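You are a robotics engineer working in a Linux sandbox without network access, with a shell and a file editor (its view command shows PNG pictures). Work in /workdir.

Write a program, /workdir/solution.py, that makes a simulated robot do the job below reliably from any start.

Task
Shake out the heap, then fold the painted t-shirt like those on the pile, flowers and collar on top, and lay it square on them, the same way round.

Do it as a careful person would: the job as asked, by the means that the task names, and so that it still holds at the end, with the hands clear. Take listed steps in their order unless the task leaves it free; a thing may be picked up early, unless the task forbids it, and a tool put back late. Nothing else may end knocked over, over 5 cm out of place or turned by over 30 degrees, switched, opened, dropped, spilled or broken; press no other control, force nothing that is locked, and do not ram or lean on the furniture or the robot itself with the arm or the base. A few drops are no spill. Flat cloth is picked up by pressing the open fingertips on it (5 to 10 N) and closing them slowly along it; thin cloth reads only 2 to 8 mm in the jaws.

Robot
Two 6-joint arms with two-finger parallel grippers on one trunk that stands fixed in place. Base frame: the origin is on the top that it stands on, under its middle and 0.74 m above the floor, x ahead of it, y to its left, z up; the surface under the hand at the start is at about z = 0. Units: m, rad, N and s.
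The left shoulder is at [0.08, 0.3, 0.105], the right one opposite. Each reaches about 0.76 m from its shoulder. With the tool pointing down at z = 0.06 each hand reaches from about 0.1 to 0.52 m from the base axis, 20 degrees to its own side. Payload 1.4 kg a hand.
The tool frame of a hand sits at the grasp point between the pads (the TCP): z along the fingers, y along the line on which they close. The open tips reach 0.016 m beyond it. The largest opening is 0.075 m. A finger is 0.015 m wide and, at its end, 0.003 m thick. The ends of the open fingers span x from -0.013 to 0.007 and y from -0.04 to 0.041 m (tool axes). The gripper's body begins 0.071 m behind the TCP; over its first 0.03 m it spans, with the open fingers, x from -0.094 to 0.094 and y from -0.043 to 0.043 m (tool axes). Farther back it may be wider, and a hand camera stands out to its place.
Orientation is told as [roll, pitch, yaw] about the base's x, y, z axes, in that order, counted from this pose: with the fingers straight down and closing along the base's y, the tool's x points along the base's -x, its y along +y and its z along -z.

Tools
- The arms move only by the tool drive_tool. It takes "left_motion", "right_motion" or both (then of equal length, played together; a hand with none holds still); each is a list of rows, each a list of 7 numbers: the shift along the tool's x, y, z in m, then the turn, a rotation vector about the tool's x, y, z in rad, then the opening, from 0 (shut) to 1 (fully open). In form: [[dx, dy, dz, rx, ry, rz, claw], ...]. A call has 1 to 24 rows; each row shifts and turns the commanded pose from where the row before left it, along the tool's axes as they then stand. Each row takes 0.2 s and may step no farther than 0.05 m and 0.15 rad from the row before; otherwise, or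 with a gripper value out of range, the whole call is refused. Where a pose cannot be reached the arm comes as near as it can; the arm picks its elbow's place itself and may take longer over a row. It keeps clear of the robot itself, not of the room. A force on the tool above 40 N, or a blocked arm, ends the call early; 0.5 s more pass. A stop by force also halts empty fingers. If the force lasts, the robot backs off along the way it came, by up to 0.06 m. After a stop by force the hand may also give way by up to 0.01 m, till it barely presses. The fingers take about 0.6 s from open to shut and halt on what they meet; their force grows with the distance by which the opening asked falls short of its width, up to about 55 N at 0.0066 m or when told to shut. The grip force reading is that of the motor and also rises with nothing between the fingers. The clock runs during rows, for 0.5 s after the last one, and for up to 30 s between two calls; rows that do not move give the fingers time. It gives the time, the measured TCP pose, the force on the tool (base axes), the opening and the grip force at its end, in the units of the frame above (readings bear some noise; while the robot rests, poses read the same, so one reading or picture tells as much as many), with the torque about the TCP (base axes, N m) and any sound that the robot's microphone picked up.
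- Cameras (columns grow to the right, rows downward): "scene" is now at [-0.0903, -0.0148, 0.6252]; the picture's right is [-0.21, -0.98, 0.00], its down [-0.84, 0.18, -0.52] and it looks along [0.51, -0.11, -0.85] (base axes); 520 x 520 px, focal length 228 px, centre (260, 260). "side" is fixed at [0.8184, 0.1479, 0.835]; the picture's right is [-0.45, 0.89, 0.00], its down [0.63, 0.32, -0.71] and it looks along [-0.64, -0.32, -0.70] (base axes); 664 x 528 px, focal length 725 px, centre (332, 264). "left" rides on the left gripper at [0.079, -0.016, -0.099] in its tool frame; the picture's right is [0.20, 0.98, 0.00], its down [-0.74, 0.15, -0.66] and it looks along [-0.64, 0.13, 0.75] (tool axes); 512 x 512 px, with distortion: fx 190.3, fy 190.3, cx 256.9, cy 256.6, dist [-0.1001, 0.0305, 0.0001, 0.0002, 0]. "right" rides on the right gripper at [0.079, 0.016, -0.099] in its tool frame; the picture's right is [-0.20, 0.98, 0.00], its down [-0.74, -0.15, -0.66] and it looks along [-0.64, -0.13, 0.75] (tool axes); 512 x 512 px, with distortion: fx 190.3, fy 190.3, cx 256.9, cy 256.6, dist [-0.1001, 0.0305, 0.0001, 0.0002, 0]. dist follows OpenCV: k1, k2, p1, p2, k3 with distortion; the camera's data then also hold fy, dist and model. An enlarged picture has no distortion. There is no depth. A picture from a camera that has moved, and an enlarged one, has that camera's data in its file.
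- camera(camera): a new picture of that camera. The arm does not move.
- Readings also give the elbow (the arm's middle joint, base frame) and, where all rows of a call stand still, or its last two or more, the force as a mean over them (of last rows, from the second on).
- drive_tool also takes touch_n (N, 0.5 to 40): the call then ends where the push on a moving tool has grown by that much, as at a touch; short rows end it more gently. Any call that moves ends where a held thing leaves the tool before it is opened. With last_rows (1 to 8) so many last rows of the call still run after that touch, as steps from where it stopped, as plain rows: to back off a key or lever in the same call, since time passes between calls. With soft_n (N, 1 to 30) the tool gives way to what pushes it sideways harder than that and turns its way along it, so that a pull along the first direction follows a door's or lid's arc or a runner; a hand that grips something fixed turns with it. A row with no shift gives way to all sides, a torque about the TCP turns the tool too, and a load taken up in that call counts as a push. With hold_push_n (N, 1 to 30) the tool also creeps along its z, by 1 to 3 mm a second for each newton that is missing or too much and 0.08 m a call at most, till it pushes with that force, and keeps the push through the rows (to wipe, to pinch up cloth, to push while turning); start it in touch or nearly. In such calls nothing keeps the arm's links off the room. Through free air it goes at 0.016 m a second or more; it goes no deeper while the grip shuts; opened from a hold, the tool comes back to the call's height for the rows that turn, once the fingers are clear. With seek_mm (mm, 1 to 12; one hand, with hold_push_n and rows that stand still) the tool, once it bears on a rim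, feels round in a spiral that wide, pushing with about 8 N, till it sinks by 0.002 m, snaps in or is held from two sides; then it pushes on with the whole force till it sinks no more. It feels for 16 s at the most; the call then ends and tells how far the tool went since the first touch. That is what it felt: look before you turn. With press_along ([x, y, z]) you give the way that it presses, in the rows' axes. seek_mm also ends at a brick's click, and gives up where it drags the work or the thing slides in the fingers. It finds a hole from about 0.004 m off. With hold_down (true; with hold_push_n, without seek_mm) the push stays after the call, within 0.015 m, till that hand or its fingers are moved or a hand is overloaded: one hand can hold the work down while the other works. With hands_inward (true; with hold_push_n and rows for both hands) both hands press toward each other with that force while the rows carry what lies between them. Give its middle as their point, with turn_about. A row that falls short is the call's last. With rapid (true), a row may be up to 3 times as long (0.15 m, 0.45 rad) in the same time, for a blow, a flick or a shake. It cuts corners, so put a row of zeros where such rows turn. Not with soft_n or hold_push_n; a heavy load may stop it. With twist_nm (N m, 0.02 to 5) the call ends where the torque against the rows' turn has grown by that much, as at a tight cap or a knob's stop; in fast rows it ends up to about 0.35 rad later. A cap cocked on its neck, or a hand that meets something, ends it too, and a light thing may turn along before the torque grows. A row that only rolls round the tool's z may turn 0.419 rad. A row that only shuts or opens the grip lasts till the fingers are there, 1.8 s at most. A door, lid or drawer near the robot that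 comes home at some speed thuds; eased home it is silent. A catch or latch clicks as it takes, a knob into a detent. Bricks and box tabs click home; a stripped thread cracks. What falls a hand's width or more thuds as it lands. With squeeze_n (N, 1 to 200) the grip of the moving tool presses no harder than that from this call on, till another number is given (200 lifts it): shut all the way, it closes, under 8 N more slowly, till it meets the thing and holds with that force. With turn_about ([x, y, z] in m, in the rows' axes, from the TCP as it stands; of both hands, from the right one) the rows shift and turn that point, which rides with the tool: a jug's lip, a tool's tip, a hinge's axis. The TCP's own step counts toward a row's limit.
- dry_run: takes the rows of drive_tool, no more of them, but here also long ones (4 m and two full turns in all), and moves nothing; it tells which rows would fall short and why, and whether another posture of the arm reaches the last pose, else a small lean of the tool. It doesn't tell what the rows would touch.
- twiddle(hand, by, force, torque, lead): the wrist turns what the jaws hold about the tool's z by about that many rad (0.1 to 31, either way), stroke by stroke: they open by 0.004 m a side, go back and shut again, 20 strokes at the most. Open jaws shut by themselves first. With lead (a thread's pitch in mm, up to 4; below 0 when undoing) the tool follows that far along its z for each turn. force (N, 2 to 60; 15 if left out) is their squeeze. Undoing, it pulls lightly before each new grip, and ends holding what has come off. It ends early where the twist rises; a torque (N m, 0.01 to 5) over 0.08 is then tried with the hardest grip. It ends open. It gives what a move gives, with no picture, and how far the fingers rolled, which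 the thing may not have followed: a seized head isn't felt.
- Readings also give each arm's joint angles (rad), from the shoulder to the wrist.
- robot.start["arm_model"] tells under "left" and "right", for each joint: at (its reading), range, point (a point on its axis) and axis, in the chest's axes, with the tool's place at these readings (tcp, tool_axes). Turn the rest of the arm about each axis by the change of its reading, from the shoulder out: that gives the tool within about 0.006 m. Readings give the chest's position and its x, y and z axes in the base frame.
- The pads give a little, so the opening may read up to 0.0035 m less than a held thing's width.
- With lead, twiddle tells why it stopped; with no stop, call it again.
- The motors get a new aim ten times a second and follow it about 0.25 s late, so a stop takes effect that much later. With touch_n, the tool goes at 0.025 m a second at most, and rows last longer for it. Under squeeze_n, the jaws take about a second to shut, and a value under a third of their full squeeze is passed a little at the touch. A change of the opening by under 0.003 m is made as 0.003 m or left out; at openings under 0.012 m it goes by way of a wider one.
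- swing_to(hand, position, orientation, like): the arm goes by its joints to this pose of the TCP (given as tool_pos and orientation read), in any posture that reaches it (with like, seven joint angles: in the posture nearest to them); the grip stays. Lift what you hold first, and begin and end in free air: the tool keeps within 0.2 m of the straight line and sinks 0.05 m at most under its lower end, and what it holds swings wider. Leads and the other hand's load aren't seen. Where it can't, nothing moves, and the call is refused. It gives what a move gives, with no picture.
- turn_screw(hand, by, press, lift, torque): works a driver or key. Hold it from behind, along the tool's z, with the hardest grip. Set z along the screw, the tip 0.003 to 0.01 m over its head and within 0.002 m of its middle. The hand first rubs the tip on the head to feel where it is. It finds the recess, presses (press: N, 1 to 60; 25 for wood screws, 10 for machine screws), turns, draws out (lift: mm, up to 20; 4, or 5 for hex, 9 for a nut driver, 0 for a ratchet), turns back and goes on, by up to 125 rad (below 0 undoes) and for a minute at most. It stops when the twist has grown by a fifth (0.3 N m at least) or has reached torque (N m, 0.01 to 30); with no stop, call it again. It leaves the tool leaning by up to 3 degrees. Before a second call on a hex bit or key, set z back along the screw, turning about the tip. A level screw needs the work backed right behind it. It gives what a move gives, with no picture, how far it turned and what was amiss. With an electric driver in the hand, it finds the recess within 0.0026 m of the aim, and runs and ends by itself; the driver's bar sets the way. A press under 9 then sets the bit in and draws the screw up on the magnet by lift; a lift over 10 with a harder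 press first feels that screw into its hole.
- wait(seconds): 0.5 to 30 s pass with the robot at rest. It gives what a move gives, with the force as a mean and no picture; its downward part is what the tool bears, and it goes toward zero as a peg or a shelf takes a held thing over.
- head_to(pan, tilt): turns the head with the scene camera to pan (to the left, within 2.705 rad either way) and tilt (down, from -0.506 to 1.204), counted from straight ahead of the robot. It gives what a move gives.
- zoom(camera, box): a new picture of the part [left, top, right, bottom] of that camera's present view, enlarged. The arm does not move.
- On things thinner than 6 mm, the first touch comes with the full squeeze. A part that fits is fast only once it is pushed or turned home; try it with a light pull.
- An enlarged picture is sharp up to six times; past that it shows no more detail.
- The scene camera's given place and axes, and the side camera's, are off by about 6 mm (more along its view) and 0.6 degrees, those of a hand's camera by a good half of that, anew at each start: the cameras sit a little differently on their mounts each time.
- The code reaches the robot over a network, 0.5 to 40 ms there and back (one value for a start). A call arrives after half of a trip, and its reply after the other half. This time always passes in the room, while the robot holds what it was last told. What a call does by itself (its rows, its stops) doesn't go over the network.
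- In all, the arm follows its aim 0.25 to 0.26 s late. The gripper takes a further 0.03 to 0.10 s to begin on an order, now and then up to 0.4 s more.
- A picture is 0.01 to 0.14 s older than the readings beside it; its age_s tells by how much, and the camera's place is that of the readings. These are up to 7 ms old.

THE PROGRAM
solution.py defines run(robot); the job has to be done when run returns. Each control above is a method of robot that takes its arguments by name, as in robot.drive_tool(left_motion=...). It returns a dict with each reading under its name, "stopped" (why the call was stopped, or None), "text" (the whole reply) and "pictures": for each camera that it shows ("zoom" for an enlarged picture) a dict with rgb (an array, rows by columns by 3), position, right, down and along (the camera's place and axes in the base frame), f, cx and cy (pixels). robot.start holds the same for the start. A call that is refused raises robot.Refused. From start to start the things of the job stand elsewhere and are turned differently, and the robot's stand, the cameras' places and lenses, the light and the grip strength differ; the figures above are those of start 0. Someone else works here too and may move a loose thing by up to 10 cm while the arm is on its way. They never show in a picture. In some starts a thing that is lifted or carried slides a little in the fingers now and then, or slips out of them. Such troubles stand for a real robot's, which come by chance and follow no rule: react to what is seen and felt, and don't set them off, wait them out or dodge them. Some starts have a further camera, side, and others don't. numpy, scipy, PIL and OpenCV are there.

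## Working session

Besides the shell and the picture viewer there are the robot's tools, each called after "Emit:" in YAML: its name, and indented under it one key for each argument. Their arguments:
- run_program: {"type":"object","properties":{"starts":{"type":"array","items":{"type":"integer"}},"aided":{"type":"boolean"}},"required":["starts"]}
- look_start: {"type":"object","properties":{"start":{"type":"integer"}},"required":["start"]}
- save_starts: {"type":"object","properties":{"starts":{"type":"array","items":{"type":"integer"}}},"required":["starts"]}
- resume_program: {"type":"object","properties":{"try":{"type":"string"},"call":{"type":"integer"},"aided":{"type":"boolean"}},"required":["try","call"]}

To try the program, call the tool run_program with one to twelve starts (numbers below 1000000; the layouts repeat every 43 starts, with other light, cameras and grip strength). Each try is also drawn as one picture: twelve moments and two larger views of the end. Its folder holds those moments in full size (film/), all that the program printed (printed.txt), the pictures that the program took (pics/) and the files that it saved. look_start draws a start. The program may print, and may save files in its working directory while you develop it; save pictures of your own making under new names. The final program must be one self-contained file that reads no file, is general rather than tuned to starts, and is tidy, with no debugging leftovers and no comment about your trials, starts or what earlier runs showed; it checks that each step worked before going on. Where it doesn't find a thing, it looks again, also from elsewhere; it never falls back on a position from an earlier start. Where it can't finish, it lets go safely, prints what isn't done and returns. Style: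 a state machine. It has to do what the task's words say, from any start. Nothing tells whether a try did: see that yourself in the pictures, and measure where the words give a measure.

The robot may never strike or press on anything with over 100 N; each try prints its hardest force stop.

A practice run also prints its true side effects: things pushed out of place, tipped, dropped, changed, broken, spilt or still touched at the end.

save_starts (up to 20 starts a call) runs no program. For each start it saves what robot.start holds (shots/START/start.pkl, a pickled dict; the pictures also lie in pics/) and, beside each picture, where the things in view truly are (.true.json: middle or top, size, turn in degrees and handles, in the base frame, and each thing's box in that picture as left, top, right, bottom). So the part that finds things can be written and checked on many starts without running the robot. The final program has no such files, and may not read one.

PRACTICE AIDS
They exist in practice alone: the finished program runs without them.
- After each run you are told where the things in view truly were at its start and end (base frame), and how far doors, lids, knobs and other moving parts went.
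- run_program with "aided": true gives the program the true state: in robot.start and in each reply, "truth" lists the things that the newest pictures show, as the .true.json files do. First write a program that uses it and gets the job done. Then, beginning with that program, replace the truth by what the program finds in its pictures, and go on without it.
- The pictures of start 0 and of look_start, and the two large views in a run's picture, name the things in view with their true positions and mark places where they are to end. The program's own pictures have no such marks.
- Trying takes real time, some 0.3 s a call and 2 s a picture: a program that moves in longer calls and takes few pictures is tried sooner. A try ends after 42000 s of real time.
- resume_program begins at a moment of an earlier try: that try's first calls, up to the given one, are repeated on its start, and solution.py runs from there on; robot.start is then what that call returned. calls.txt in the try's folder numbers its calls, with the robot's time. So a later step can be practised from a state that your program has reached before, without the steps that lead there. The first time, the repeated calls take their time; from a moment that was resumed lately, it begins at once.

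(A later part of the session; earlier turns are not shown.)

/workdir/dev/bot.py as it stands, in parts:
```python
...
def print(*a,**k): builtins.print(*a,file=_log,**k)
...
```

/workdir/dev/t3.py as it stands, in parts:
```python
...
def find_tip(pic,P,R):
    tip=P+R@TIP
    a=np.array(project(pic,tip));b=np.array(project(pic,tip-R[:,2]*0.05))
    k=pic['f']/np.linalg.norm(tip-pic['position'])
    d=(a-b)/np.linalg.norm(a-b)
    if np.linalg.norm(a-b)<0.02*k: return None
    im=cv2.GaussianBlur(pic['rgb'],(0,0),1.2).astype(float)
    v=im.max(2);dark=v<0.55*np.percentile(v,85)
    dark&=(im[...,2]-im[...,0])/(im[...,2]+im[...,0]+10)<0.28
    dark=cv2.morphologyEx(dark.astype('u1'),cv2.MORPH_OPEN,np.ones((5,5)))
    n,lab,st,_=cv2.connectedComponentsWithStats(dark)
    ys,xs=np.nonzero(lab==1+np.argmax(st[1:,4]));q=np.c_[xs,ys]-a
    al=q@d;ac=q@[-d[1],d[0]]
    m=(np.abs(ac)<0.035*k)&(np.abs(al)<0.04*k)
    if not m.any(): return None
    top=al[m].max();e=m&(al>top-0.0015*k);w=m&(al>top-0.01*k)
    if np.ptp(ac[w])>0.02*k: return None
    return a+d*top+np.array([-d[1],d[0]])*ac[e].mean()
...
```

View /workdir/dev/m.png

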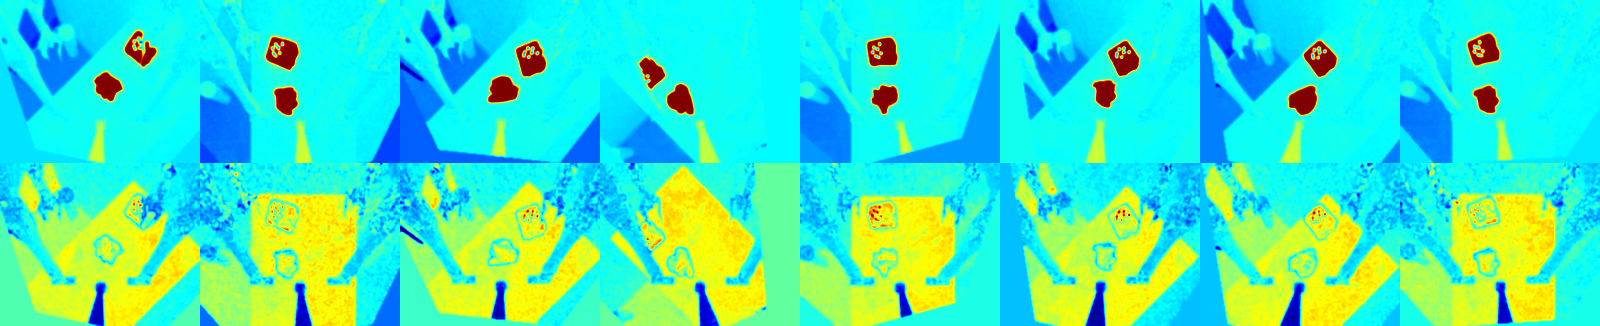

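```bash
cd /workdir/dev; cat > p1.py <<'EOF'
"""Shake out a t-shirt, fold it like those on the pile and lay it on them."""
import cv2
import numpy as np
from scipy import ndimage
from scipy.optimize import least_squares
from scipy.spatial.transform import Rotation

HANDS = ("left", "right")
OTHER = {"left": "right", "right": "left"}
SIDE = {"left": 1.0, "right": -1.0}
UP = np.array([0.0, 0.0, 1.0])


class Setback(Exception):
    """A step did not work; the state machine looks again and decides anew."""


# ---------------------------------------------------------------- geometry

def unit(v):
    return np.asarray(v, float) / max(np.linalg.norm(v), 1e-9)


def norm(v):
    return np.linalg.norm(v, axis=-1)


def across(v):
    return np.array([-v[1], v[0]])


def heading(angle):
    return np.array([np.cos(angle), np.sin(angle)])


def bearing(v):
    return np.arctan2(v[1], v[0])


def wrap(angle):
    return (angle + np.pi) % (2 * np.pi) - np.pi


def at(xy, z):
    return np.array([xy[0], xy[1], z])


def turn(axis, angle):
    """Rotation matrices about the x (0), y (1) or z (2) axis."""
    angle = np.asarray(angle, float)
    i, j = (axis + 1) % 3, (axis + 2) % 3
    m = np.zeros(angle.shape + (3, 3))
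    m[..., axis, axis] = 1
    m[..., i, i] = m[..., j, j] = np.cos(angle)
    m[..., j, i] = np.sin(angle)
    m[..., i, j] = -np.sin(angle)
    return m


def rotvec(start, end):
    return Rotation.from_matrix(start.T @ end).as_rotvec()


# -------------------------------------------------------------- kinematics
# Poses are those of the point between the fingertips.

DOWN = np.diag([-1.0, 1.0, -1.0])
BASE = {"left": np.array([0.06, 0.3]), "right": np.array([0.06, -0.3])}
SHOULDER = (0.02, 0.105)
UPPER_ARM, FOREARM, FOREARM_BEND, WRIST = 0.264, 0.2522, 0.2402, 0.074
TIP = np.array([0.002, 0.0, 0.016])
WRIST_TO_TIP = np.array([0.044, 0.0, 0.1663]) + TIP
JOINT_LOW = np.array([-2.5, -1.536, 0.5, -1.536, -1.536, -2.059])
JOINT_HIGH = np.array([2.5, 2.059, 3.054, 1.536, 1.536, 2.059])
OPENING = 0.075


def inverse(hand, point, axes):
    """Joint angles for one pose or a stack of them; a straight elbow if too far."""
    wrist = point - axes @ WRIST_TO_TIP
    dx, dy = wrist[..., 0] - BASE[hand][0], wrist[..., 1] - BASE[hand][1]
    swing = np.arctan2(dy, dx)
    m = turn(2, -swing) @ axes
    pitch = (np.arctan2(m[..., 0, 2], m[..., 2, 2]) + 1.2) % (2 * np.pi) - 1.2
    out = np.hypot(dx, dy) - SHOULDER[0] - WRIST * np.sin(pitch)
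    up = wrist[..., 2] - SHOULDER[1] - WRIST * np.cos(pitch)
    bend = np.arccos(np.clip((out ** 2 + up ** 2 - UPPER_ARM ** 2 - FOREARM ** 2)
                             / (2 * UPPER_ARM * FOREARM), -1, 1))
    shoulder = np.arctan2(out, up) - np.arctan2(FOREARM * np.sin(bend), UPPER_ARM + FOREARM * np.cos(bend))
    elbow = bend + FOREARM_BEND
    return np.stack([swing, shoulder, elbow, pitch - shoulder - elbow,
                     -np.arcsin(np.clip(m[..., 1, 2], -1, 1)),
                     np.arctan2(m[..., 1, 0], m[..., 1, 1])], -1)


BALL_RADII = np.array([0.05, 0.045, 0.045, 0.045, 0.045, 0.06, 0.02, 0.01])


def forward(hand, q):
    """Fingertip point, tool axes and the middles of the balls that wrap the arm."""
    swing = q[..., 0]

    def link(length, angle):
        return length * np.stack([np.sin(angle) * np.cos(swing), np.sin(angle) * np.sin(swing), np.cos(angle)], -1)

    fore = q[..., 1] + q[..., 2]
    pitch = fore + q[..., 3]
    axes = turn(2, swing) @ turn(1, pitch) @ turn(0, q[..., 4]) @ turn(2, q[..., 5])
    elbow = at(BASE[hand], SHOULDER[1]) + link(SHOULDER[0], np.pi / 2 + 0 * swing) + link(UPPER_ARM, q[..., 1])
    hump = elbow + link(0.04, fore - np.pi / 2)
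    end = elbow + link(FOREARM, fore - FOREARM_BEND)
    wrist = end + link(WRIST, pitch)
    tip = wrist + axes @ WRIST_TO_TIP
    balls = [hump, (2 * hump + end) / 3, (hump + 2 * end) / 3, end, wrist,
             tip + axes @ [-0.046, 0, -0.11], tip + axes @ [0.077, 0, -0.115], tip]
    return tip, axes, np.stack(balls, -2)


class Room:
    """The table top as four edges, and the walls that stand along some of them."""
    SHELF_DEPTH, SHELF_HEIGHT = 0.115, 0.435

    def __init__(self, normals, offsets, walled):
        self.normals, self.offsets, self.walled = normals, offsets, walled

    def inside(self, xy):
        """How far points lie inside the table's edges."""
        return (self.offsets - np.asarray(xy)[..., :2] @ self.normals.T).min(-1)

    def clearance(self, balls):
        """The least gap between the arm and a wall, or a shelf that the wall may carry."""
        gap = self.offsets[self.walled] - balls[..., :2] @ self.normals[self.walled].T
        beside, below = gap - self.SHELF_DEPTH, self.SHELF_HEIGHT - balls[..., 2:]
        shelf = np.where((beside > 0) & (below > 0), np.hypot(beside, below), np.maximum(beside, below))
        return (np.minimum(gap - 0.01, shelf) - BALL_RADII[:, None]).min((-1, -2), initial=1.0)

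    def fault(self, hand, point, axes):
        """Zero where the arm can take a pose in safety, else a measure of what is amiss."""
        q = inverse(hand, point, axes)
        tip, _, balls = forward(hand, q)
        limits = np.maximum(JOINT_LOW + 0.08 - q, q - JOINT_HIGH + 0.08).clip(0).sum(-1)
        low = (BALL_RADII[:-1] - 0.012 - balls[..., :-1, 2]).clip(0).max(-1)
        return 0.3 * limits + (norm(tip - point) - 1e-4).clip(0) + (-self.clearance(balls)).clip(0) + low

    def lean(self, hand, point, axes):
        """The axes leant in or out as little as lets the arm reach the point, and the fault left."""
        if self.fault(hand, point, axes) == 0:
            return axes, 0.0
        frame = turn(2, bearing(point[:2] - BASE[hand]))
        angles = np.arange(-2.2, 1.2, 0.02)
        options = frame @ turn(1, angles) @ frame.T @ axes
        faults = self.fault(hand, point, options)
        best = np.argmin(faults * 200 + np.abs(angles))
        return options[best], faults[best]


def radial(hand, xy, tilt=0.0, roll=0.0):
    """Tool axes in the arm's own plane, tilted outward from straight down."""
    return turn(2, bearing(np.asarray(xy)[:2] - BASE[hand])) @ turn(1, -tilt) @ DOWN @ turn(2, roll)
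EOF
cat > p2.py <<'EOF'


# ------------------------------------------------------------------ vision

class Grid:
    """A view from straight above: rows run against x, columns against y."""

    def __init__(self, x_range, y_range, step):
        self.step = step
        self.corner = np.array([x_range[1], y_range[1]])
        rows, cols = np.mgrid[:round((x_range[1] - x_range[0]) / step), :round((y_range[1] - y_range[0]) / step)]
        self.xy = self.corner - step * np.stack([rows, cols], -1)
        self.shape = rows.shape

    def cell(self, xy):
        return (self.corner - np.asarray(xy)[..., :2]) / self.step

    def sample(self, image, xy):
        cell = np.moveaxis(self.cell(xy), -1, 0)
        flat = ndimage.map_coordinates(image.astype(np.float32, copy=False), cell.reshape(2, -1), order=1, mode="nearest")
        return flat.reshape(cell.shape[1:])

    def fill(self, polygon):
        mask = np.zeros(self.shape, np.uint8)
        cv2.fillPoly(mask, [np.round(self.cell(polygon)[:, ::-1] * 16).astype(np.int32)], 1, shift=4)
        return mask > 0

    def depth(self, mask):
        """Signed distance to the mask's rim, positive inside."""
        inner, outer = (cv2.distanceTransform(m.astype(np.uint8), cv2.DIST_L2, 5) for m in (mask, ~mask))
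        return np.where(mask, inner - 0.5, 0.5 - outer).clip(-1e3, 1e3) * np.float32(self.step)

    def outline(self, mask):
        """The largest outer contour, counterclockwise from above."""
        contours = cv2.findContours(mask.astype(np.uint8), cv2.RETR_EXTERNAL, cv2.CHAIN_APPROX_NONE)[0]
        return self.corner - self.step * max(contours, key=cv2.contourArea)[:, 0, ::-1]

    def area(self, mask):
        return mask.sum() * self.step ** 2


def project(picture, points, error=np.zeros(6)):
    """Pixels of points; error is the turn and shift of the camera on its mount."""
    d = (points - picture["position"] - error[3:]) @ Rotation.from_rotvec(error[:3]).as_matrix()
    depth = np.maximum(d @ picture["along"], 1e-3)
    return np.stack([d @ picture["right"] / depth * picture["f"] + picture["cx"],
                     d @ picture["down"] / depth * picture["f"] + picture["cy"]], -1)


def top_view(picture, grid, z=0.0, error=np.zeros(6)):
    """The picture laid on a level plane, and where on that plane it shows anything."""
    pixels = project(picture, np.dstack([grid.xy, np.full(grid.shape, z)]), error).astype(np.float32)
    height, width = picture["rgb"].shape[:2]
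    seen = ((pixels > 0) & (pixels < [width - 1, height - 1])).all(-1)
    return cv2.remap(picture["rgb"], pixels, None, cv2.INTER_LINEAR, borderMode=cv2.BORDER_REPLICATE), seen


def hues(rgb, blur=1.0):
    """Blueness and greenness, which shade does not change."""
    red, green, blue = np.moveaxis(np.log(cv2.GaussianBlur(rgb.astype(np.float32), (0, 0), blur) + 8), -1, 0)
    return blue - red, green - (blue + red) / 2


def blobs(mask, least):
    """The connected parts of at least so many cells, the largest first."""
    count, labels, stats, _ = cv2.connectedComponentsWithStats(mask.astype(np.uint8))
    order = 1 + np.argsort(-stats[1:, cv2.CC_STAT_AREA])
    return [labels == i for i in order if stats[i, cv2.CC_STAT_AREA] >= least]


def morph(mask, operation, radius):
    kernel = cv2.getStructuringElement(cv2.MORPH_ELLIPSE, (2 * radius + 1, 2 * radius + 1))
    return cv2.morphologyEx(mask.astype(np.uint8), operation, kernel) > 0


def find_table(picture):
    """The room around the table, and the blueness of the table top in this light."""
    grid = Grid((-0.6, 1.2), (-1.0, 1.0), 0.006)
    rgb, seen = top_view(picture, grid)
    blue, green = hues(rgb)
    x, y = np.moveaxis(grid.xy, -1, 0)
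    near = seen & (np.abs(x - 0.08) < 0.1) & (np.abs(y) < 0.18) & (blue < np.median(blue[seen]) + 0.15)
    near &= rgb[..., 1] > 0.7 * np.median(rgb[..., 1][near])
    table_blue = np.median(blue[near])
    blue, green = blue - table_blue, green - np.median(green[near])
    top = morph(seen & (np.abs(blue) < 0.09) & (green > -0.028), cv2.MORPH_OPEN, 3)
    top = np.any([part for part in blobs(top, 100) if (part & near).sum() > 30], 0)
    points = grid.xy[top & ~morph(top, cv2.MORPH_ERODE, 1)]

    def edges(angle):
        normals = np.array([heading(angle + k * np.pi / 2) for k in range(4)])
        spans = points @ normals.T
        return normals, spans.max(0), (spans > spans.max(0) - 0.015).sum()

    normals, offsets, _ = max((edges(a) for a in np.radians(np.arange(0, 90, 0.5))), key=lambda e: e[2])
    beyond = grid.xy @ normals.T - offsets
    walled = np.zeros(4, bool)
    for k in range(4):
        strip = (beyond[..., k] > 0.02) & (beyond[..., k] < 0.1) & (np.delete(beyond, k, -1) < 0).all(-1)
        floor = (blue[strip & seen] < -0.1).sum()
        walled[k] = (strip & seen).sum() > 0.15 * strip.sum() and floor < 0.15 * (strip & seen).sum()
    return Room(normals, offsets - 0.004, walled), table_blue
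EOF
cat > t7.py <<'EOF'
exec(open('p1.py').read()+open('p2.py').read())
import pickle
np.set_printoptions(precision=3,suppress=True,linewidth=200)
rooms={}
for s in range(33):
    d=pickle.load(open(f'../shots/{s}/start.pkl','rb'))
    r,tb=find_table(d['pictures']['scene']);rooms[s]=r
    print(s,round(np.degrees(bearing(r.normals[0])),1),r.offsets,r.walled*1,end=' | ' if s%3<2 else '\n')
r=rooms[2]
xs=np.arange(0.6,0.09,-0.05);ys=np.arange(0.25,-0.41,-0.05)
zs=(0,0.1,0.2,0.3,0.4,0.5,0.6)
print('right arm, heading 0; y from .25 to -.4; z',zs)
for x in xs:
    line=''
    for z in zs:
        for y in ys:
            p=np.array([x,y,z]);R,f=r.lean('right',p,radial('right',p))
            line+='.' if f>0.002 else '%x'%min(15,int(np.degrees(np.arccos(-R[2,2]))/10+0.5))
        line+='  '
    print('%.2f'%x,line)
EOF
python3 t7.py
```

```text
0 45.5 [0.449 0.472 0.411 0.817] [0 0 1 1] | 1 46.0 [0.442 0.551 0.396 0.803] [0 0 1 1] | 2 0.0 [0.764 0.402 0.404 0.484] [1 0 0 1]
3 89.0 [0.396 0.272 0.451 0.764] [0 0 1 1] | 4 0.0 [0.752 0.39  0.458 0.448] [1 0 0 0] | 5 0.5 [0.749 0.381 0.395 0.549] [1 0 0 1]
6 1.5 [0.785 0.399 0.4   0.622] [1 0 0 1] | 7 46.0 [0.447 0.457 0.409 0.782] [0 0 1 1] | 8 0.0 [0.764 0.402 0.416 0.448] [1 0 0 1]
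9 1.5 [0.764 0.402 0.516 0.431] [1 0 0 0] | 10 2.0 [0.752 0.398 0.584 0.464] [1 0 0 1] | 11 44.5 [0.81  0.241 0.45  0.599] [1 0 0 1]
12 0.5 [0.735 0.4   0.587 0.488] [1 0 0 1] | 13 45.0 [0.712 0.232 0.536 0.613] [1 0 0 1] | 14 0.5 [0.762 0.394 0.311 0.531] [1 0 0 1]
15 45.5 [0.433 0.523 0.385 0.739] [0 0 1 1] | 16 45.0 [0.457 0.55  0.396 0.765] [0 0 1 1] | 17 44.5 [0.439 0.649 0.435 0.849] [0 0 1 1]
18 45.0 [0.466 0.597 0.388 0.765] [0 0 1 1] | 19 45.5 [0.445 0.4   0.403 0.82 ] [0 0 1 1] | 20 46.0 [0.401 0.576 0.45  0.704] [0 0 1 1]
21 0.5 [0.788 0.405 0.509 0.574] [1 0 0 0] | 22 0.0 [0.764 0.384 0.398 0.604] [1 0 0 0] | 23 46.0 [0.446 0.527 0.399 0.767] [0 0 1 1]
24 0.0 [0.74  0.396 0.5   0.436] [1 0 0 1] | 25 1.5 [0.771 0.397 0.276 0.48 ] [1 0 0 1] | 26 1.5 [0.743 0.384 0.461 0.446] [1 0 0 0]
27 89.5 [0.401 0.299 0.45  0.739] [0 0 1 1] | 28 0.0 [0.758 0.402 0.422 0.448] [1 0 0 1] | 29 89.5 [0.417 0.509 0.456 0.79 ] [0 0 1 1]
30 1.0 [0.764 0.396 0.47  0.554] [1 0 0 1] | 31 0.0 [0.752 0.396 0.458 0.454] [1 0 0 0] | 32 81.0 [0.546 0.246 0.764 0.695] [0 0 1 1]
right arm, heading 0; y from .25 to -.4; z (0, 0.1, 0.2, 0.3, 0.4, 0.5, 0.6)
0.60 ...54333222222  87655443333333  98766555444455  .9887766666678  ..aa98888777cc  ...cbaaa9999..  .......cccbb..  
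0.55 ..543322111111  76554333222222  87665544433355  a8877665555578  .a9988777777cc  ..cbaa999999..  .....ccbbbbb..  
0.50 .5432211000000  65443322111111  76654433332255  88766555444478  a99887776666cc  .cbaa9998888..  ....cbbbbaaa..  
0.45 54321100000000  55432211100000  66544332222255  87665544444478  a98777666666cc  cba999888888..  ...cbbbaaaaa..  
0.40 43211000000000  54322110000000  65443322222245  77655444444478  988776666655cc  baa998888888..  ..cbbaaaaaaa..  
0.35 43210000000000  43321100000000  55433222211145  76654444444477  887766665566cc  aa9988888888..  .cbbaaaaaaaa..  
0.30 32100000000001  43211000000001  54332221111145  66544444444477  877666556666cc  a99888887777..  .cbbaaaaaaaa..  
0.25 32100000000001  43210000000001  54322211122235  66544444444467  87766656.966bc  a9988887.b88..  cbbaaaa...aa..  
0.20 21000000000001  32110000000001  44322211322334  65544444..5567  8766656.......  a988888.......  cbbaaa........  
0.15 21000000000001  32100000000001  43322113234443  6544445.......  776665........  9988887.......  cbbaaa........  
0.10 21000000000002  3210000000..22  43322113.....4  654444........  776665........  998888........  cbaaaa........  
```

```bash
cd /workdir/dev; python3 - <<'EOF'
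s=open('p2.py').read()
a=s.index('    top = morph(seen & (np.abs(blue)');b=s.index('    beyond = grid.xy @ normals.T')
s=s[:a]+'''    lit = seen & (rgb[..., 1] > 0.6 * np.median(rgb[..., 1][near])) & (blue < 0.12)
    votes = np.where((blue > -0.09) & (green > -0.028), 1.0, -1.0)[lit][::3]
    points = grid.xy[lit][::3]

    def rectangle(angle):
        normals = np.array([heading(angle + k * np.pi / 2) for k in range(4)])
        spans, offsets, steps = points @ normals.T, np.full(4, 0.3), np.arange(0, 1.2, 0.005)
        for k in list(range(4)) * 2:
            within = (np.delete(spans - offsets, k, 1) < 0).all(1)
            gain = np.cumsum(np.histogram(spans[within, k], steps, weights=votes[within])[0])
            offsets[k] = steps[1 + np.argmax(gain)]
        return votes[(spans < offsets).all(1)].sum(), angle, normals, offsets

    rough = max(map(rectangle, np.radians(np.arange(0, 90, 5))), key=lambda r: r[0])[1]
    normals, offsets = max(map(rectangle, rough + np.radians(np.arange(-3, 3.1, 0.5))), key=lambda r: r[0])[2:]
'''+s[b:]
s=s.replace("blue, green = hues(rgb)\n    x, y","blue, green = hues(rgb, 1.5)\n    x, y").replace("offsets - 0.004, walled","offsets, walled")
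s=s.replace("walled[k] = (strip & seen).sum() > 0.15 * strip.sum() and floor < 0.15 * (strip & seen).sum()","walled[k] = (strip & seen).sum() > 0.1 * strip.sum() and floor < 0.15 * (strip & seen).sum()")
open('p2.py','w').write(s)
EOF
time python3 t7.py | head -11
```

```text
0 44.5 [0.44  0.485 0.405 0.815] [0 0 1 1] | 1 45.5 [0.44  0.555 0.395 0.755] [0 0 1 1] | 2 0.0 [0.765 0.405 0.405 0.45 ] [1 0 0 1]
3 1.0 [0.76  0.38  0.265 0.455] [1 0 0 1] | 4 0.0 [0.755 0.39  0.46  0.44 ] [1 0 0 0] | 5 0.5 [0.74  0.385 0.4   0.445] [1 0 0 1]
6 1.5 [0.785 0.4   0.405 0.445] [1 0 0 1] | 7 45.5 [0.445 0.465 0.405 0.78 ] [0 0 1 1] | 8 0.5 [0.765 0.4   0.42  0.445] [1 0 0 1]
9 1.5 [0.76 0.4  0.53 0.43] [1 0 0 0] | 10 0.5 [0.75  0.395 0.595 0.435] [1 0 0 1] | 11 44.5 [0.81  0.245 0.45  0.6  ] [1 0 0 1]
12 1.0 [0.735 0.395 0.59  0.44 ] [1 0 0 1] | 13 45.0 [0.71  0.235 0.545 0.615] [1 0 0 1] | 14 0.0 [0.745 0.395 0.325 0.44 ] [1 0 0 1]
15 45.5 [0.43  0.535 0.39  0.745] [0 0 1 1] | 16 46.0 [0.44  0.565 0.41  0.765] [0 0 1 1] | 17 46.0 [0.405 0.655 0.45  0.74 ] [0 0 1 1]
18 46.0 [0.45  0.595 0.4   0.765] [0 0 1 1] | 19 45.5 [0.44  0.4   0.405 0.825] [0 0 1 1] | 20 45.0 [0.4   0.59  0.45  0.695] [0 0 1 1]
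21 1.0 [0.79  0.405 0.52  0.45 ] [1 0 0 1] | 22 0.0 [0.765 0.385 0.41  0.455] [1 0 0 1] | 23 45.0 [0.445 0.515 0.4   0.765] [0 0 1 1]
24 1.0 [0.745 0.395 0.5   0.425] [1 0 0 1] | 25 1.5 [0.77  0.395 0.28  0.445] [1 0 0 1] | 26 1.5 [0.74  0.385 0.465 0.445] [1 0 0 0]
27 0.0 [0.735 0.395 0.305 0.435] [1 0 0 1] | 28 0.5 [0.755 0.4   0.425 0.435] [1 0 0 1] | 29 0.5 [0.79  0.405 0.51  0.455] [1 0 0 1]
30 1.0 [0.76  0.395 0.475 0.455] [1 0 0 1] | 31 0.5 [0.755 0.395 0.455 0.45 ] [1 0 0 0] | 32 45.5 [0.445 0.45  0.405 0.76 ] [0 0 1 1]
real	0m6.023s
user	0m6.062s
sys	0m0.160s
```

```bash
cd /workdir/dev; python3 - <<'EOF'
s=open('p2.py').read()
s=s.replace("walled[k] = (strip & seen).sum() > 0.1 * strip.sum() and floor < 0.15 * (strip & seen).sum()",
"""shown = (strip & seen).sum()
        walled[k] = floor <= 0.15 * shown and (shown > 0.1 * strip.sum() or normals[k, 0] > -0.3)""")
s+='''

def find_fingertips(picture, tips, pointing, table_blue):
    """Pixels of the two open fingertips, expected near the given points; None if unclear."""
    scale = picture["f"] / norm(tips.mean(0) - picture["position"])
    expected = project(picture, tips)
    way = expected.mean(0) - project(picture, tips.mean(0) - 0.05 * pointing)
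    if norm(way) < 0.015 * scale:
        return None
    way = unit(way)
    value = cv2.GaussianBlur(picture["rgb"].max(2).astype(np.float32), (0, 0), 1.0)
    dark = (value < 0.52 * np.percentile(value, 70)) & (hues(picture["rgb"])[0] < table_blue + 0.3)
    ends = []
    for part in blobs(morph(dark, cv2.MORPH_OPEN, 1), 300):
        rim = max(cv2.findContours(part.astype(np.uint8), cv2.RETR_EXTERNAL, cv2.CHAIN_APPROX_NONE)[0], key=len)[:, 0]
        ahead, reach = rim @ way, int(0.015 * scale)
        for i in np.flatnonzero(ahead == ndimage.maximum_filter1d(ahead, 2 * reach + 1, mode="wrap")):
            near = rim[np.arange(i - reach, i + reach + 1) % len(rim)]
            if norm(near[0] - near[-1]) < 1.2 * reach:
                ends.append(near[near @ way > ahead[i] - 0.0015 * scale].mean(0))
    pairs = [np.array([a, b]) - expected for a in ends for b in ends]
    pairs = [p for p in pairs if norm(p[0] - p[1]) < 0.012 * scale and norm(p.mean(0)) < 0.04 * scale]
    return expected + min(pairs, key=lambda p: norm(p[0] - p[1])) if pairs else None


class Eye:
    """The scene camera, which looks at the table through enlarged pictures."""
    GRID = Grid((-0.16, 0.86), (-0.62, 0.62), 0.002)

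    def __init__(self, robot):
        self.robot = robot
        self.error = np.zeros(6)
        self.face(0.0, 0.98)
        self.room, self.table_blue = find_table(self.whole)

    def face(self, pan, tilt):
        self.robot.head_to(pan=pan, tilt=tilt)
        self.whole = self.robot.camera(camera="scene")["pictures"]["scene"]

    def close_up(self, points):
        """An enlarged picture that holds all the points."""
        pixels = project(self.whole, np.asarray(points), self.error)
        size = np.array(self.whole["rgb"].shape[1::-1])
        half = np.minimum(np.ptp(pixels, axis=0).max() / 2 + 2, size / 2)
        middle = np.clip((pixels.min(0) + pixels.max(0)) / 2, half, size - half)
        box = [float(v) for v in (*(middle - half), *(middle + half))]
        return self.robot.zoom(camera="scene", box=box)["pictures"]["zoom"]

    def view(self, middle=(0.33, 0.0), radius=0.5, z=0.0):
        ring = [at(np.asarray(middle) + radius * heading(a), z) for a in np.arange(12) * np.pi / 6]
        return View(self, self.close_up(ring), z)


class View:
    """One picture from above, split into cloth, flowers and what the robot hides."""

    def __init__(self, eye, picture, z):
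        self.grid = eye.GRID
        self.picture, self.z = picture, z
        self.rgb, self.seen = top_view(picture, self.grid, z, eye.error)
        blue, green = hues(self.rgb, 0.7)
        blue -= eye.table_blue
        cloth = morph(self.seen & (blue > 0.45), cv2.MORPH_OPEN, 1)
        self.yellow = self.seen & (blue < -0.45) & (green > 0.15) & morph(cloth, cv2.MORPH_DILATE, 8)
        self.cloth = ndimage.binary_fill_holes(cloth | (morph(cloth | self.yellow, cv2.MORPH_CLOSE, 4)
                                                        & morph(self.yellow, cv2.MORPH_DILATE, 6)))
        self.parts = blobs(self.cloth, 150)
'''
open('p2.py','w').write(s)
s=open('p1.py').read()
a=s.index('    def lean(self');
s=s[:a]+'''    def lean(self, hand, point, angles):
        """The attitude leant in or out as little as lets the arm reach the point, and the fault left."""
        angles = np.clip(angles, [-1.2, -1.3, -1.9], [2.2, 1.3, 1.9])
        if self.fault(hand, point, tool_axes(hand, point, angles)) == 0:
            return angles, 0.0
        options = np.tile(angles, (130, 1))
        options[:, 0] = np.linspace(-0.5, 2.2, 130)
        faults = self.fault(hand, point, tool_axes(hand, point, options))
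        best = np.argmin(faults * 200 + np.abs(options[:, 0] - angles[0]))
        return options[best], faults[best]


def tool_axes(hand, point, angles):
    """Tool axes from an attitude: outward tilt, sideways tilt and roll in the arm's own plane."""
    angles = np.asarray(angles, float)
    return (turn(2, bearing(np.asarray(point)[:2] - BASE[hand])) @ turn(1, np.pi - angles[..., 0])
            @ turn(0, angles[..., 1]) @ turn(2, angles[..., 2]))


def attitude(hand, point, axes):
    m = turn(2, -bearing(np.asarray(point)[:2] - BASE[hand])) @ axes
    return np.stack([np.arctan2(m[..., 0, 2], -m[..., 2, 2]), -np.arcsin(np.clip(m[..., 1, 2], -1, 1)),
                     np.arctan2(m[..., 1, 0], m[..., 1, 1])], -1)
'''
s=s.replace('''        angles = np.clip(angles, [-1.2''','''        angles = np.clip(angles, [-1.2''')
open('p1.py','w').write(s)
EOF
cat > p3.py <<'EOF'


# ------------------------------------------------------------------ motion

def leg(step=0.048, rows=1, **goals):
    """A straight stretch; each hand's goal is (point, axes, jaw), with None for no change."""
    return step, rows, goals


class Arms:
    """Both arms, commanded by where their fingertips are to be."""

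    def __init__(self, robot, room):
        self.robot, self.room = robot, room
        self.reply = robot.start
        self.error = {hand: np.zeros(9) for hand in HANDS}
        self.sent = {hand: self.reading(hand) for hand in HANDS}
        self.wish = {hand: self.sent[hand][1] for hand in HANDS}
        self.jaw = {hand: OPENING for hand in HANDS}
        self.holding = set()

    def reading(self, hand):
        roll, pitch, yaw = self.reply[hand + "_orientation"]
        axes = turn(2, yaw) @ turn(1, pitch) @ turn(0, roll) @ DOWN
        return np.array(self.reply[hand + "_tool_pos"]) + axes @ TIP, axes

    @staticmethod
    def corrected(hand, pose, error):
        """The true pose behind a reading, given offsets of the joints and a shift."""
        tip, axes, _ = forward(hand, inverse(hand, *pose) + error[:6])
        return tip + error[6:], axes

    def uncorrected(self, hand, point, axes):
        error = self.error[hand]
        return forward(hand, inverse(hand, point - error[6:], axes) - error[:6])[:2]

    def pose(self, hand):
        return self.corrected(hand, self.reading(hand), self.error[hand])

    def aim(self, hand):
        return self.corrected(hand, self.sent[hand], self.error[hand])

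    def width(self, hand):
        return self.reply[hand + "_grip_width"]

    def stretch(self, hand, start, end, count):
        """Poses along a straight line, each leant as far as reach and walls demand."""
        poses = []
        for share in np.arange(1, count + 1) / count:
            point = start[0] + share * (end[0] - start[0])
            angles, _ = self.room.lean(hand, point, start[1] + share * (end[1] - start[1]))
            poses.append((point, tool_axes(hand, point, angles)))
        return poses

    def plan(self, legs):
        hands = [hand for hand in HANDS if any(hand in goals for _, _, goals in legs)]
        ways = {hand: [(*self.aim(hand), self.jaw[hand])] for hand in hands}
        for step, count, goals in legs:
            most = 0.3 if step > 0.05 else 0.14
            ends, jaws = {}, {}
            for hand in hands:
                here, axes, jaw = ways[hand][-1]
                point, wish, new_jaw = goals.get(hand, (None, None, None))
                start = here, attitude(hand, here, axes)
                ends[hand], jaws[hand] = (start, start), (jaw, jaw if new_jaw is None else new_jaw)
                if point is None and wish is None:
                    continue
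                point = here if point is None else np.asarray(point, float)
                self.wish[hand] = self.wish[hand] if wish is None else wish
                angles = attitude(hand, point, self.wish[hand])
                if wish is None:
                    angles[2] = start[1][2] + wrap(angles[2] - start[1][2])
                angles, fault = self.room.lean(hand, point, angles)
                if fault > 0.015:
                    raise Setback(f"the {hand} hand cannot reach {np.round(point, 2)}")
                ends[hand] = start, (point, angles)
                count = max(count, int(np.ceil(norm(point - here) / step)))
            for _ in range(5):
                poses = {hand: [ways[hand][-1][:2]] * count if ends[hand][0] is ends[hand][1]
                         else self.stretch(hand, *ends[hand], count) for hand in hands}
                turned = max(norm(rotvec(a[1], b[1])) for hand in hands
                             for a, b in zip(ways[hand][-1:] + poses[hand], poses[hand]))
                if turned <= most or count > 20:
                    break
                count = min(int(np.ceil(count * turned / most)), count + 8)
            for hand in hands:
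                first, last = jaws[hand]
                ways[hand] += [(*pose, first + (last - first) * (i + 1) / len(poses[hand]))
                               for i, pose in enumerate(poses[hand])]
        return {hand: [(*self.uncorrected(hand, point, axes), jaw) for point, axes, jaw in way[1:]]
                for hand, way in ways.items()}

    def rows(self, ways, most_shift, most_turn):
        """Relative rows for drive_tool; a step that is too long is cut up."""
        rows = {hand: [] for hand in ways}
        last = {hand: (self.sent[hand][0] - self.sent[hand][1] @ TIP, self.sent[hand][1]) for hand in ways}
        for poses in zip(*ways.values()):
            goals = {hand: (point - axes @ TIP, axes, jaw) for hand, (point, axes, jaw) in zip(ways, poses)}
            parts = int(max(max(norm(goals[hand][0] - last[hand][0]) / most_shift,
                                norm(rotvec(last[hand][1], goals[hand][1])) / most_turn) for hand in ways)) + 1
            for hand, (point, axes, jaw) in goals.items():
                shift, spin = (point - last[hand][0]) / parts, rotvec(last[hand][1], axes) / parts
                frame = last[hand][1]
                for _ in range(parts):
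                    rows[hand].append([float(v) for v in (*(frame.T @ shift), *spin, np.clip(jaw / OPENING, 0, 1))])
                    frame = frame @ Rotation.from_rotvec(spin).as_matrix()
                last[hand] = point, axes
        return rows

    def move(self, *legs, **options):
        ways = self.plan(legs)
        if any(step > 0.05 for step, _, _ in legs):
            options["rapid"] = True
        rows = self.rows(ways, *((0.149, 0.449) if options.get("rapid") else (0.0499, 0.149)))
        for first in range(0, max(map(len, rows.values())), 24):
            self.reply = self.robot.drive_tool(**{hand + "_motion": rows[hand][first:first + 24] for hand in rows}, **options)
            if self.reply["stopped"]:
                for hand in ways:
                    self.sent[hand] = self.reading(hand)
                raise Setback(self.reply["stopped"])
        for hand, way in ways.items():
            self.sent[hand], self.jaw[hand] = way[-1][:2], way[-1][2]

    def press(self, hand, force, *legs):
        """Play the legs while the hand keeps pushing straight down."""
        self.move(*legs, hold_push_n=force, press_along=[float(v) for v in -self.sent[hand][1][2]])
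        point, axes = self.sent[hand]
        self.sent[hand] = at(point, self.reading(hand)[0][2] - force * self.give(hand)), axes

    def give(self, hand, pose=None):
        """How far the soft joints let the fingertips rise for each newton from below."""
        q = inverse(hand, *(pose or self.reading(hand)))
        levers = (forward(hand, q + 0.01 * np.eye(6))[0][:, 2] - forward(hand, q)[0][2]) / 0.01
        return levers ** 2 @ (1 / np.array([80.0, 80.0, 80.0, 10.0, 10.0, 10.0]))

    def settle(self, hand):
        """At rest in free air the command is taken to lie near the reading."""
        point, axes = self.sent[hand]
        self.sent[hand] = point + 0.6 * (self.reading(hand)[0] - point), axes

    def pinch_axes(self, hand, point, closing, slack=0.3):
        """Axes with both fingertips level and closing near a direction, and their cost."""
        swerve, flip, tilt = (a.ravel() for a in np.meshgrid(
            np.radians(np.arange(-90, 90, 7.5)), [0, np.pi], np.radians(np.arange(-60, 61, 4))))
        axes = turn(2, bearing(closing) - np.pi / 2 + swerve + flip) @ turn(1, tilt) @ DOWN
        faults = self.room.fault(hand, point, axes) + self.room.fault(hand, point + 0.04 * UP, axes)
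        roll = attitude(hand, point, axes)[:, 2]
        costs = 1000 * faults + 0.1 * (swerve / slack) ** 2 + 2 * tilt ** 2 + 0.1 * roll ** 2 + 100 * (np.abs(roll) > 1.85)
        return axes[np.argmin(costs)], costs.min()

    def park(self, *hands):
        """Take hands out of the scene camera's view of the table."""
        goals = {}
        for hand in hands or HANDS:
            for x, y, z in ((0.04, 0.5, 0.09), (0.16, 0.42, 0.09), (0.2, 0.31, 0.09), (0.39, 0.31, 0.085), (0.39, 0.22, 0.085)):
                point = np.array([x, SIDE[hand] * y, z])
                way = np.linspace(at(BASE[hand] + [0.3, 0], z), point, 8)[1:]
                if all(self.room.fault(hand, p, tool_axes(hand, p, np.zeros(3))) == 0 for p in way):
                    break
            goals[hand] = point, tool_axes(hand, point, np.zeros(3)), None
        self.travel(**goals)

    def travel(self, *then, **goals):
        """Go up if low, then round the arm's base to goals in free air."""
        legs = [leg(0.07, **{hand: (at(self.aim(hand)[0], 0.07), None, None) for hand in goals if self.aim(hand)[0][2] < 0.05})]
        bends = {}
        for hand, (point, axes, jaw) in goals.items():
            here, now = self.aim(hand)
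            a, b = here[:2] - BASE[hand], point[:2] - BASE[hand]
            middle = at(BASE[hand] + heading((bearing(a) + bearing(b)) / 2) * (norm(a) + norm(b)) / 2, max(here[2], point[2], 0.1))
            angles = (attitude(hand, here, now) + attitude(hand, point, axes)) / 2
            if norm(a - b) > 0.12:
                bends[hand] = middle, tool_axes(hand, middle, angles), jaw
        legs += [leg(0.08, **bends), leg(0.08, **goals)]
        self.move(*[each for each in legs if each[2]], *then)
        for hand in goals:
            if not then and hand not in self.holding:
                self.settle(hand)


def calibrate(arms, eye):
    """Touch free spots of the table in view of the camera, and fit the arms' and the camera's errors."""
    grid, room = eye.GRID, eye.room
    view = eye.view()
    free = np.minimum(-grid.depth(view.cloth) - 0.075, room.inside(grid.xy) - 0.06)
    spots = np.mgrid[0.17:0.56:0.03, -0.3:0.31:0.03].reshape(2, -1).T
    spots = spots[grid.sample(free, spots) > 0]
    touches = []
    for hand in HANDS:
        options = []
        for xy in spots:
            if 0.18 < norm(xy - BASE[hand]) < 0.6:
                axes, cost = arms.pinch_axes(hand, at(xy, 0), across(xy - eye.whole["position"][:2]), 0.25)
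                if cost < 1.8:
                    options.append((xy, axes))
        tried, good = [], 0
        while options and good < 5 and len(tried) < 9:
            xy, axes = options.pop(int(np.argmax([min([norm(o[0] - t) for t in tried], default=-norm(o[0] - [0.3, 0]))
                                                  for o in options])))
            tried.append(xy)
            arms.travel(leg(0.03, **{hand: (at(xy, 0.022), None, None)}), **{hand: (at(xy, 0.09), axes, OPENING)})
            arms.press(hand, 3, leg(rows=10, **{hand: (None, None, None)}))
            point, axes = arms.reading(hand)
            tips = point + np.outer([-1, 1], axes[:, 1]) * (arms.width(hand) / 2 + 0.0015)
            picture = eye.close_up([point + 0.085 * heading3 for heading3 in np.vstack([np.eye(3)[:2], -np.eye(3)[:2]])])
            pixels = find_fingertips(picture, tips, axes[:, 2], eye.table_blue)
            if pixels is not None:
                touches.append((hand, (point, axes), arms.width(hand) / 2 + 0.0015, picture, pixels))
                good += 1
            arms.move(leg(**{hand: (at(xy, 0.09), None, None)}))
            arms.settle(hand)
        arms.park(hand)
    fit_errors(arms, eye, touches)
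    return touches


def fit_errors(arms, eye, touches):
    spread = np.array([0.01] * 3 + [0.006] * 3 + ([0.015, 0.015, 0.02, 0.04, 0.04, 0.04] + [0.004] * 3) * 2)

    def misfit(x):
        errors = dict(zip(HANDS, x[6:].reshape(2, 9)))
        gaps = []
        for hand, pose, half, picture, pixels in touches:
            point, axes = Arms.corrected(hand, pose, errors[hand])
            tips = point + np.outer([-half, half], axes[:, 1])
            off = (project(picture, tips, x[:6]) - pixels) * norm(point - picture["position"]) / picture["f"]
            gaps += [*(off.mean(0) / 0.0015), *((off[0] - off[1]) / 0.0015), tips[:, 2].min() / 0.0015]
        return np.array(gaps)

    def soft(x):
        gaps = misfit(x * spread)
        return np.r_[gaps / (1 + (gaps / 3) ** 2) ** 0.25, x]

    x = least_squares(soft, np.zeros(24), diff_step=1e-4, max_nfev=12).x * spread
    eye.error = x[:6]
    arms.error = dict(zip(HANDS, x[6:].reshape(2, 9)))
    return misfit(x).reshape(-1, 5) * 1.5
EOF
cat > hook.py <<'EOF'


# ================================================================ development hooks
import builtins, os, re, time, pickle
np.set_printoptions(precision=3, suppress=True, linewidth=220)
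_log = open('log.txt', 'w', buffering=1)
def print(*a, **k): builtins.print(*a, file=_log, **k)
START = int(re.findall(r'start(\d+)', os.getcwd())[-1])
class Spy:
    def __init__(s, robot):
        s._r = robot; s.start = robot.start; s.Refused = robot.Refused; s.n = 0; s.clock = 0; s.truth = robot.start.get('truth'); s.t0 = time.time()
    def __getattr__(s, name):
        def call(**k):
            t = time.time(); out = getattr(s._r, name)(**k); s.n += 1
            if out.get('truth'): s.truth = out['truth']
            if 'clock' in out:
                extra = [l for l in out['text'].split('\n') if not l.startswith(('left_', 'right_', 'chest', 'clock', 'head', 'stops so')) and 'joints allow' not in l]
                hs = [h for h in HANDS if h + '_motion' in k]
                print(f'  [{s.n} {name} wall {time.time()-t:.0f} dt {out["clock"]-s.clock:.1f} t {out["clock"]}]', *[f'{h[0].upper()} {out[h+"_tool_pos"]} F{out[h+"_wrist_force"]} w {out[h+"_grip_width"]}' for h in hs], *(['!!', extra] if extra else []))
                s.clock = out['clock']
            return out
        return call
    def shirt(s):
        return next((t for t in s.truth or [] if t['name'].startswith('painted t')), None)
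_count = [0]
def keep(name, obj):
    _count[0] += 1
    f = f'k{_count[0]:03d}_{name}'
    print('KEEP', f)
    if isinstance(obj, np.ndarray): cv2.imwrite(f + '.jpg', obj[..., ::-1], [cv2.IMWRITE_JPEG_QUALITY, 92])
    else: pickle.dump(obj, open(f + '.pkl', 'wb'))
EOF
cat > e1.py <<'EOF'
def run(robot):
    robot=Spy(robot)
    eye=Eye(robot);arms=Arms(robot,eye.room)
    print(eye.room.normals[0],eye.room.offsets,eye.room.walled)
    arms.park()
    t=calibrate(arms,eye)
    keep('cal',dict(t=t,err=eye.error,aerr=arms.error,truth=robot.truth,view=eye.view().picture,whole=eye.whole,tb=eye.table_blue,room=vars(eye.room)))
    print(fit_errors(arms,eye,t).round(1));print(eye.error,arms.error)
EOF
cat > mk.sh <<'EOF'
#!/bin/bash
cd /workdir/dev; cat p[0-9].py hook.py "$@" > ../solution.py; python3 -m py_compile ../solution.py && echo built
EOF
chmod +x mk.sh; ./mk.sh e1.py
cat > fake.py <<'EOF'
"""A kinematic stand-in robot for catching plain programming errors before a real try."""
import pickle,sys,os,numpy as np,cv2
from scipy.spatial.transform import Rotation as Rot
class Fake:
    class Refused(Exception): pass
    def __init__(s,start,pic=None):
        s.start=pickle.load(open(f'/workdir/shots/{start}/start.pkl','rb'));s.o=dict(s.start);s.pic=pic or s.start['pictures']['scene'];s.t=0
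    def head_to(s,**k): return dict(s.o)
    def wait(s,**k): return dict(s.o)
    def camera(s,**k): return dict(pictures={'scene':s.pic},text='')
    def zoom(s,camera,box):
        k=520/(box[2]-box[0]);p=dict(s.pic)
        p['rgb']=cv2.warpAffine(p['rgb'],np.array([[k,0,-box[0]*k],[0,k,-box[1]*k]]),(520,520));p['f']*=k;p['cx']=(p['cx']-box[0])*k;p['cy']=(p['cy']-box[1])*k
        return dict(pictures={'zoom':p},text='')
    def drive_tool(s,**k):
        D=np.diag([-1.,1,-1]);m=3 if k.get('rapid') else 1
        for h in('left','right'):
            if h+'_motion' not in k: continue
            p=np.array(s.o[h+'_tool_pos']);R=Rot.from_euler('xyz',s.o[h+'_orientation']).as_matrix()@D
            assert 1<=len(k[h+'_motion'])<=24
            for r in k[h+'_motion']:
                assert np.linalg.norm(r[:3])<=0.05*m and np.linalg.norm(r[3:6])<=0.15*m,r
                p=p+R@r[:3];R=R@Rot.from_rotvec(r[3:6]).as_matrix()
            if 'hold_push_n' in k: p[2]=0.016
            s.o[h+'_tool_pos']=p.round(4).tolist();s.o[h+'_orientation']=Rot.from_matrix(R@D).as_euler('xyz').tolist();s.o[h+'_grip_width']=round(max(0.003,r[6]*0.075),4)
            n=len(k[h+'_motion'])
        s.t+=0.5+0.2*n;s.o['clock']=round(s.t,1)
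        return dict(s.o)
if __name__=='__main__':
    st=int(sys.argv[1]);d=f'/tmp/fake_start{st}';os.makedirs(d,exist_ok=True);os.chdir(d)
    for f in os.listdir(d): os.remove(f)
    sys.path.insert(0,'/workdir');import solution
    solution.run(Fake(st))
EOF
time python3 fake.py 2; head -30 /tmp/fake_start2/log.txt
```

```text
built
  [1 head_to wall 0 dt 0.0 t 0.0]
[1. 0.] [0.765 0.405 0.405 0.45 ] [ True False False  True]
  [3 drive_tool wall 0 dt 2.1 t 2.1] L [0.0398, 0.502, 0.106] F[-0.1, -1.4, -0.2] w 0.075 R [0.392, -0.3101, 0.101] F[0.2, 0.1, 0.7] w 0.075
  [5 drive_tool wall 0 dt 3.3 t 5.4] L [0.322, -0.0302, 0.038] F[-0.1, -1.4, -0.2] w 0.075
  [6 drive_tool wall 0 dt 2.5 t 7.9] L [0.322, -0.0302, 0.016] F[-0.1, -1.4, -0.2] w 0.075
  [8 drive_tool wall 0 dt 1.1 t 9.0] L [0.3214, -0.0294, 0.1144] F[-0.1, -1.4, -0.2] w 0.075
  [9 drive_tool wall 0 dt 2.3 t 11.3] L [0.4418, 0.3009, 0.0413] F[-0.1, -1.4, -0.2] w 0.075
  [10 drive_tool wall 0 dt 2.5 t 13.8] L [0.4418, 0.3009, 0.016] F[-0.1, -1.4, -0.2] w 0.075
  [12 drive_tool wall 0 dt 1.1 t 14.9] L [0.4418, 0.3009, 0.113] F[-0.1, -1.4, -0.2] w 0.075
  [13 drive_tool wall 0 dt 2.9 t 17.8] L [0.1661, -0.2645, 0.0394] F[-0.1, -1.4, -0.2] w 0.075
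  [14 drive_tool wall 0 dt 2.5 t 20.3] L [0.1661, -0.2645, 0.016] F[-0.1, -1.4, -0.2] w 0.075
  [16 drive_tool wall 0 dt 1.1 t 21.4] L [0.1659, -0.2635, 0.1225] F[-0.1, -1.4, -0.2] w 0.075
  [17 drive_tool wall 0 dt 2.3 t 23.7] L [0.5223, -0.0591, 0.0435] F[-0.1, -1.4, -0.2] w 0.075
  [18 drive_tool wall 0 dt 2.5 t 26.2] L [0.5223, -0.0591, 0.016] F[-0.1, -1.4, -0.2] w 0.075
  [20 drive_tool wall 0 dt 1.1 t 27.3] L [0.5215, -0.0585, 0.1233] F[-0.1, -1.4, -0.2] w 0.075
  [21 drive_tool wall 0 dt 1.9 t 29.2] L [0.3449, -0.2055, 0.0445] F[-0.1, -1.4, -0.2] w 0.075
  [22 drive_tool wall 0 dt 2.5 t 31.7] L [0.3449, -0.2055, 0.016] F[-0.1, -1.4, -0.2] w 0.075
  [24 drive_tool wall 0 dt 1.1 t 32.8] L [0.3444, -0.2046, 0.123] F[-0.1, -1.4, -0.2] w 0.075
  [25 drive_tool wall 0 dt 2.7 t 35.5] L [0.2615, 0.3013, 0.0456] F[-0.1, -1.4, -0.2] w 0.075
  [26 drive_tool wall 0 dt 2.5 t 38.0] L [0.2615, 0.3013, 0.016] F[-0.1, -1.4, -0.2] w 0.075
  [28 drive_tool wall 0 dt 0.9 t 38.9] L [0.2615, 0.3013, 0.1091] F[-0.1, -1.4, -0.2] w 0.075
  [29 drive_tool wall 0 dt 1.9 t 40.8] L [0.3819, 0.1506, 0.0392] F[-0.1, -1.4, -0.2] w 0.075
  [30 drive_tool wall 0 dt 2.5 t 43.3] L [0.3819, 0.1506, 0.016] F[-0.1, -1.4, -0.2] w 0.075
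  [32 drive_tool wall 0 dt 1.1 t 44.4] L [0.3819, 0.1506, 0.1123] F[-0.1, -1.4, -0.2] w 0.075
  [33 drive_tool wall 0 dt 2.1 t 46.5] L [0.1719, -0.0907, 0.0405] F[-0.1, -1.4, -0.2] w 0.075
  [34 drive_tool wall 0 dt 2.5 t 49.0] L [0.1719, -0.0907, 0.016] F[-0.1, -1.4, -0.2] w 0.075
  [36 drive_tool wall 0 dt 1.1 t 50.1] L [0.1718, -0.0903, 0.1139] F[-0.1, -1.4, -0.2] w 0.075
  [37 drive_tool wall 0 dt 1.9 t 52.0] L [0.4326, -0.1477, 0.0393] F[-0.1, -1.4, -0.2] w 0.075
  [38 drive_tool wall 0 dt 2.5 t 54.5] L [0.4326, -0.1477, 0.016] F[-0.1, -1.4, -0.2] w 0.075
  [40 drive_tool wall 0 dt 1.1 t 55.6] L [0.432, -0.147, 0.1231] F[-0.1, -1.4, -0.2] w 0.075
real	0m1.773s
user	0m1.932s
sys	0m0.060s
```

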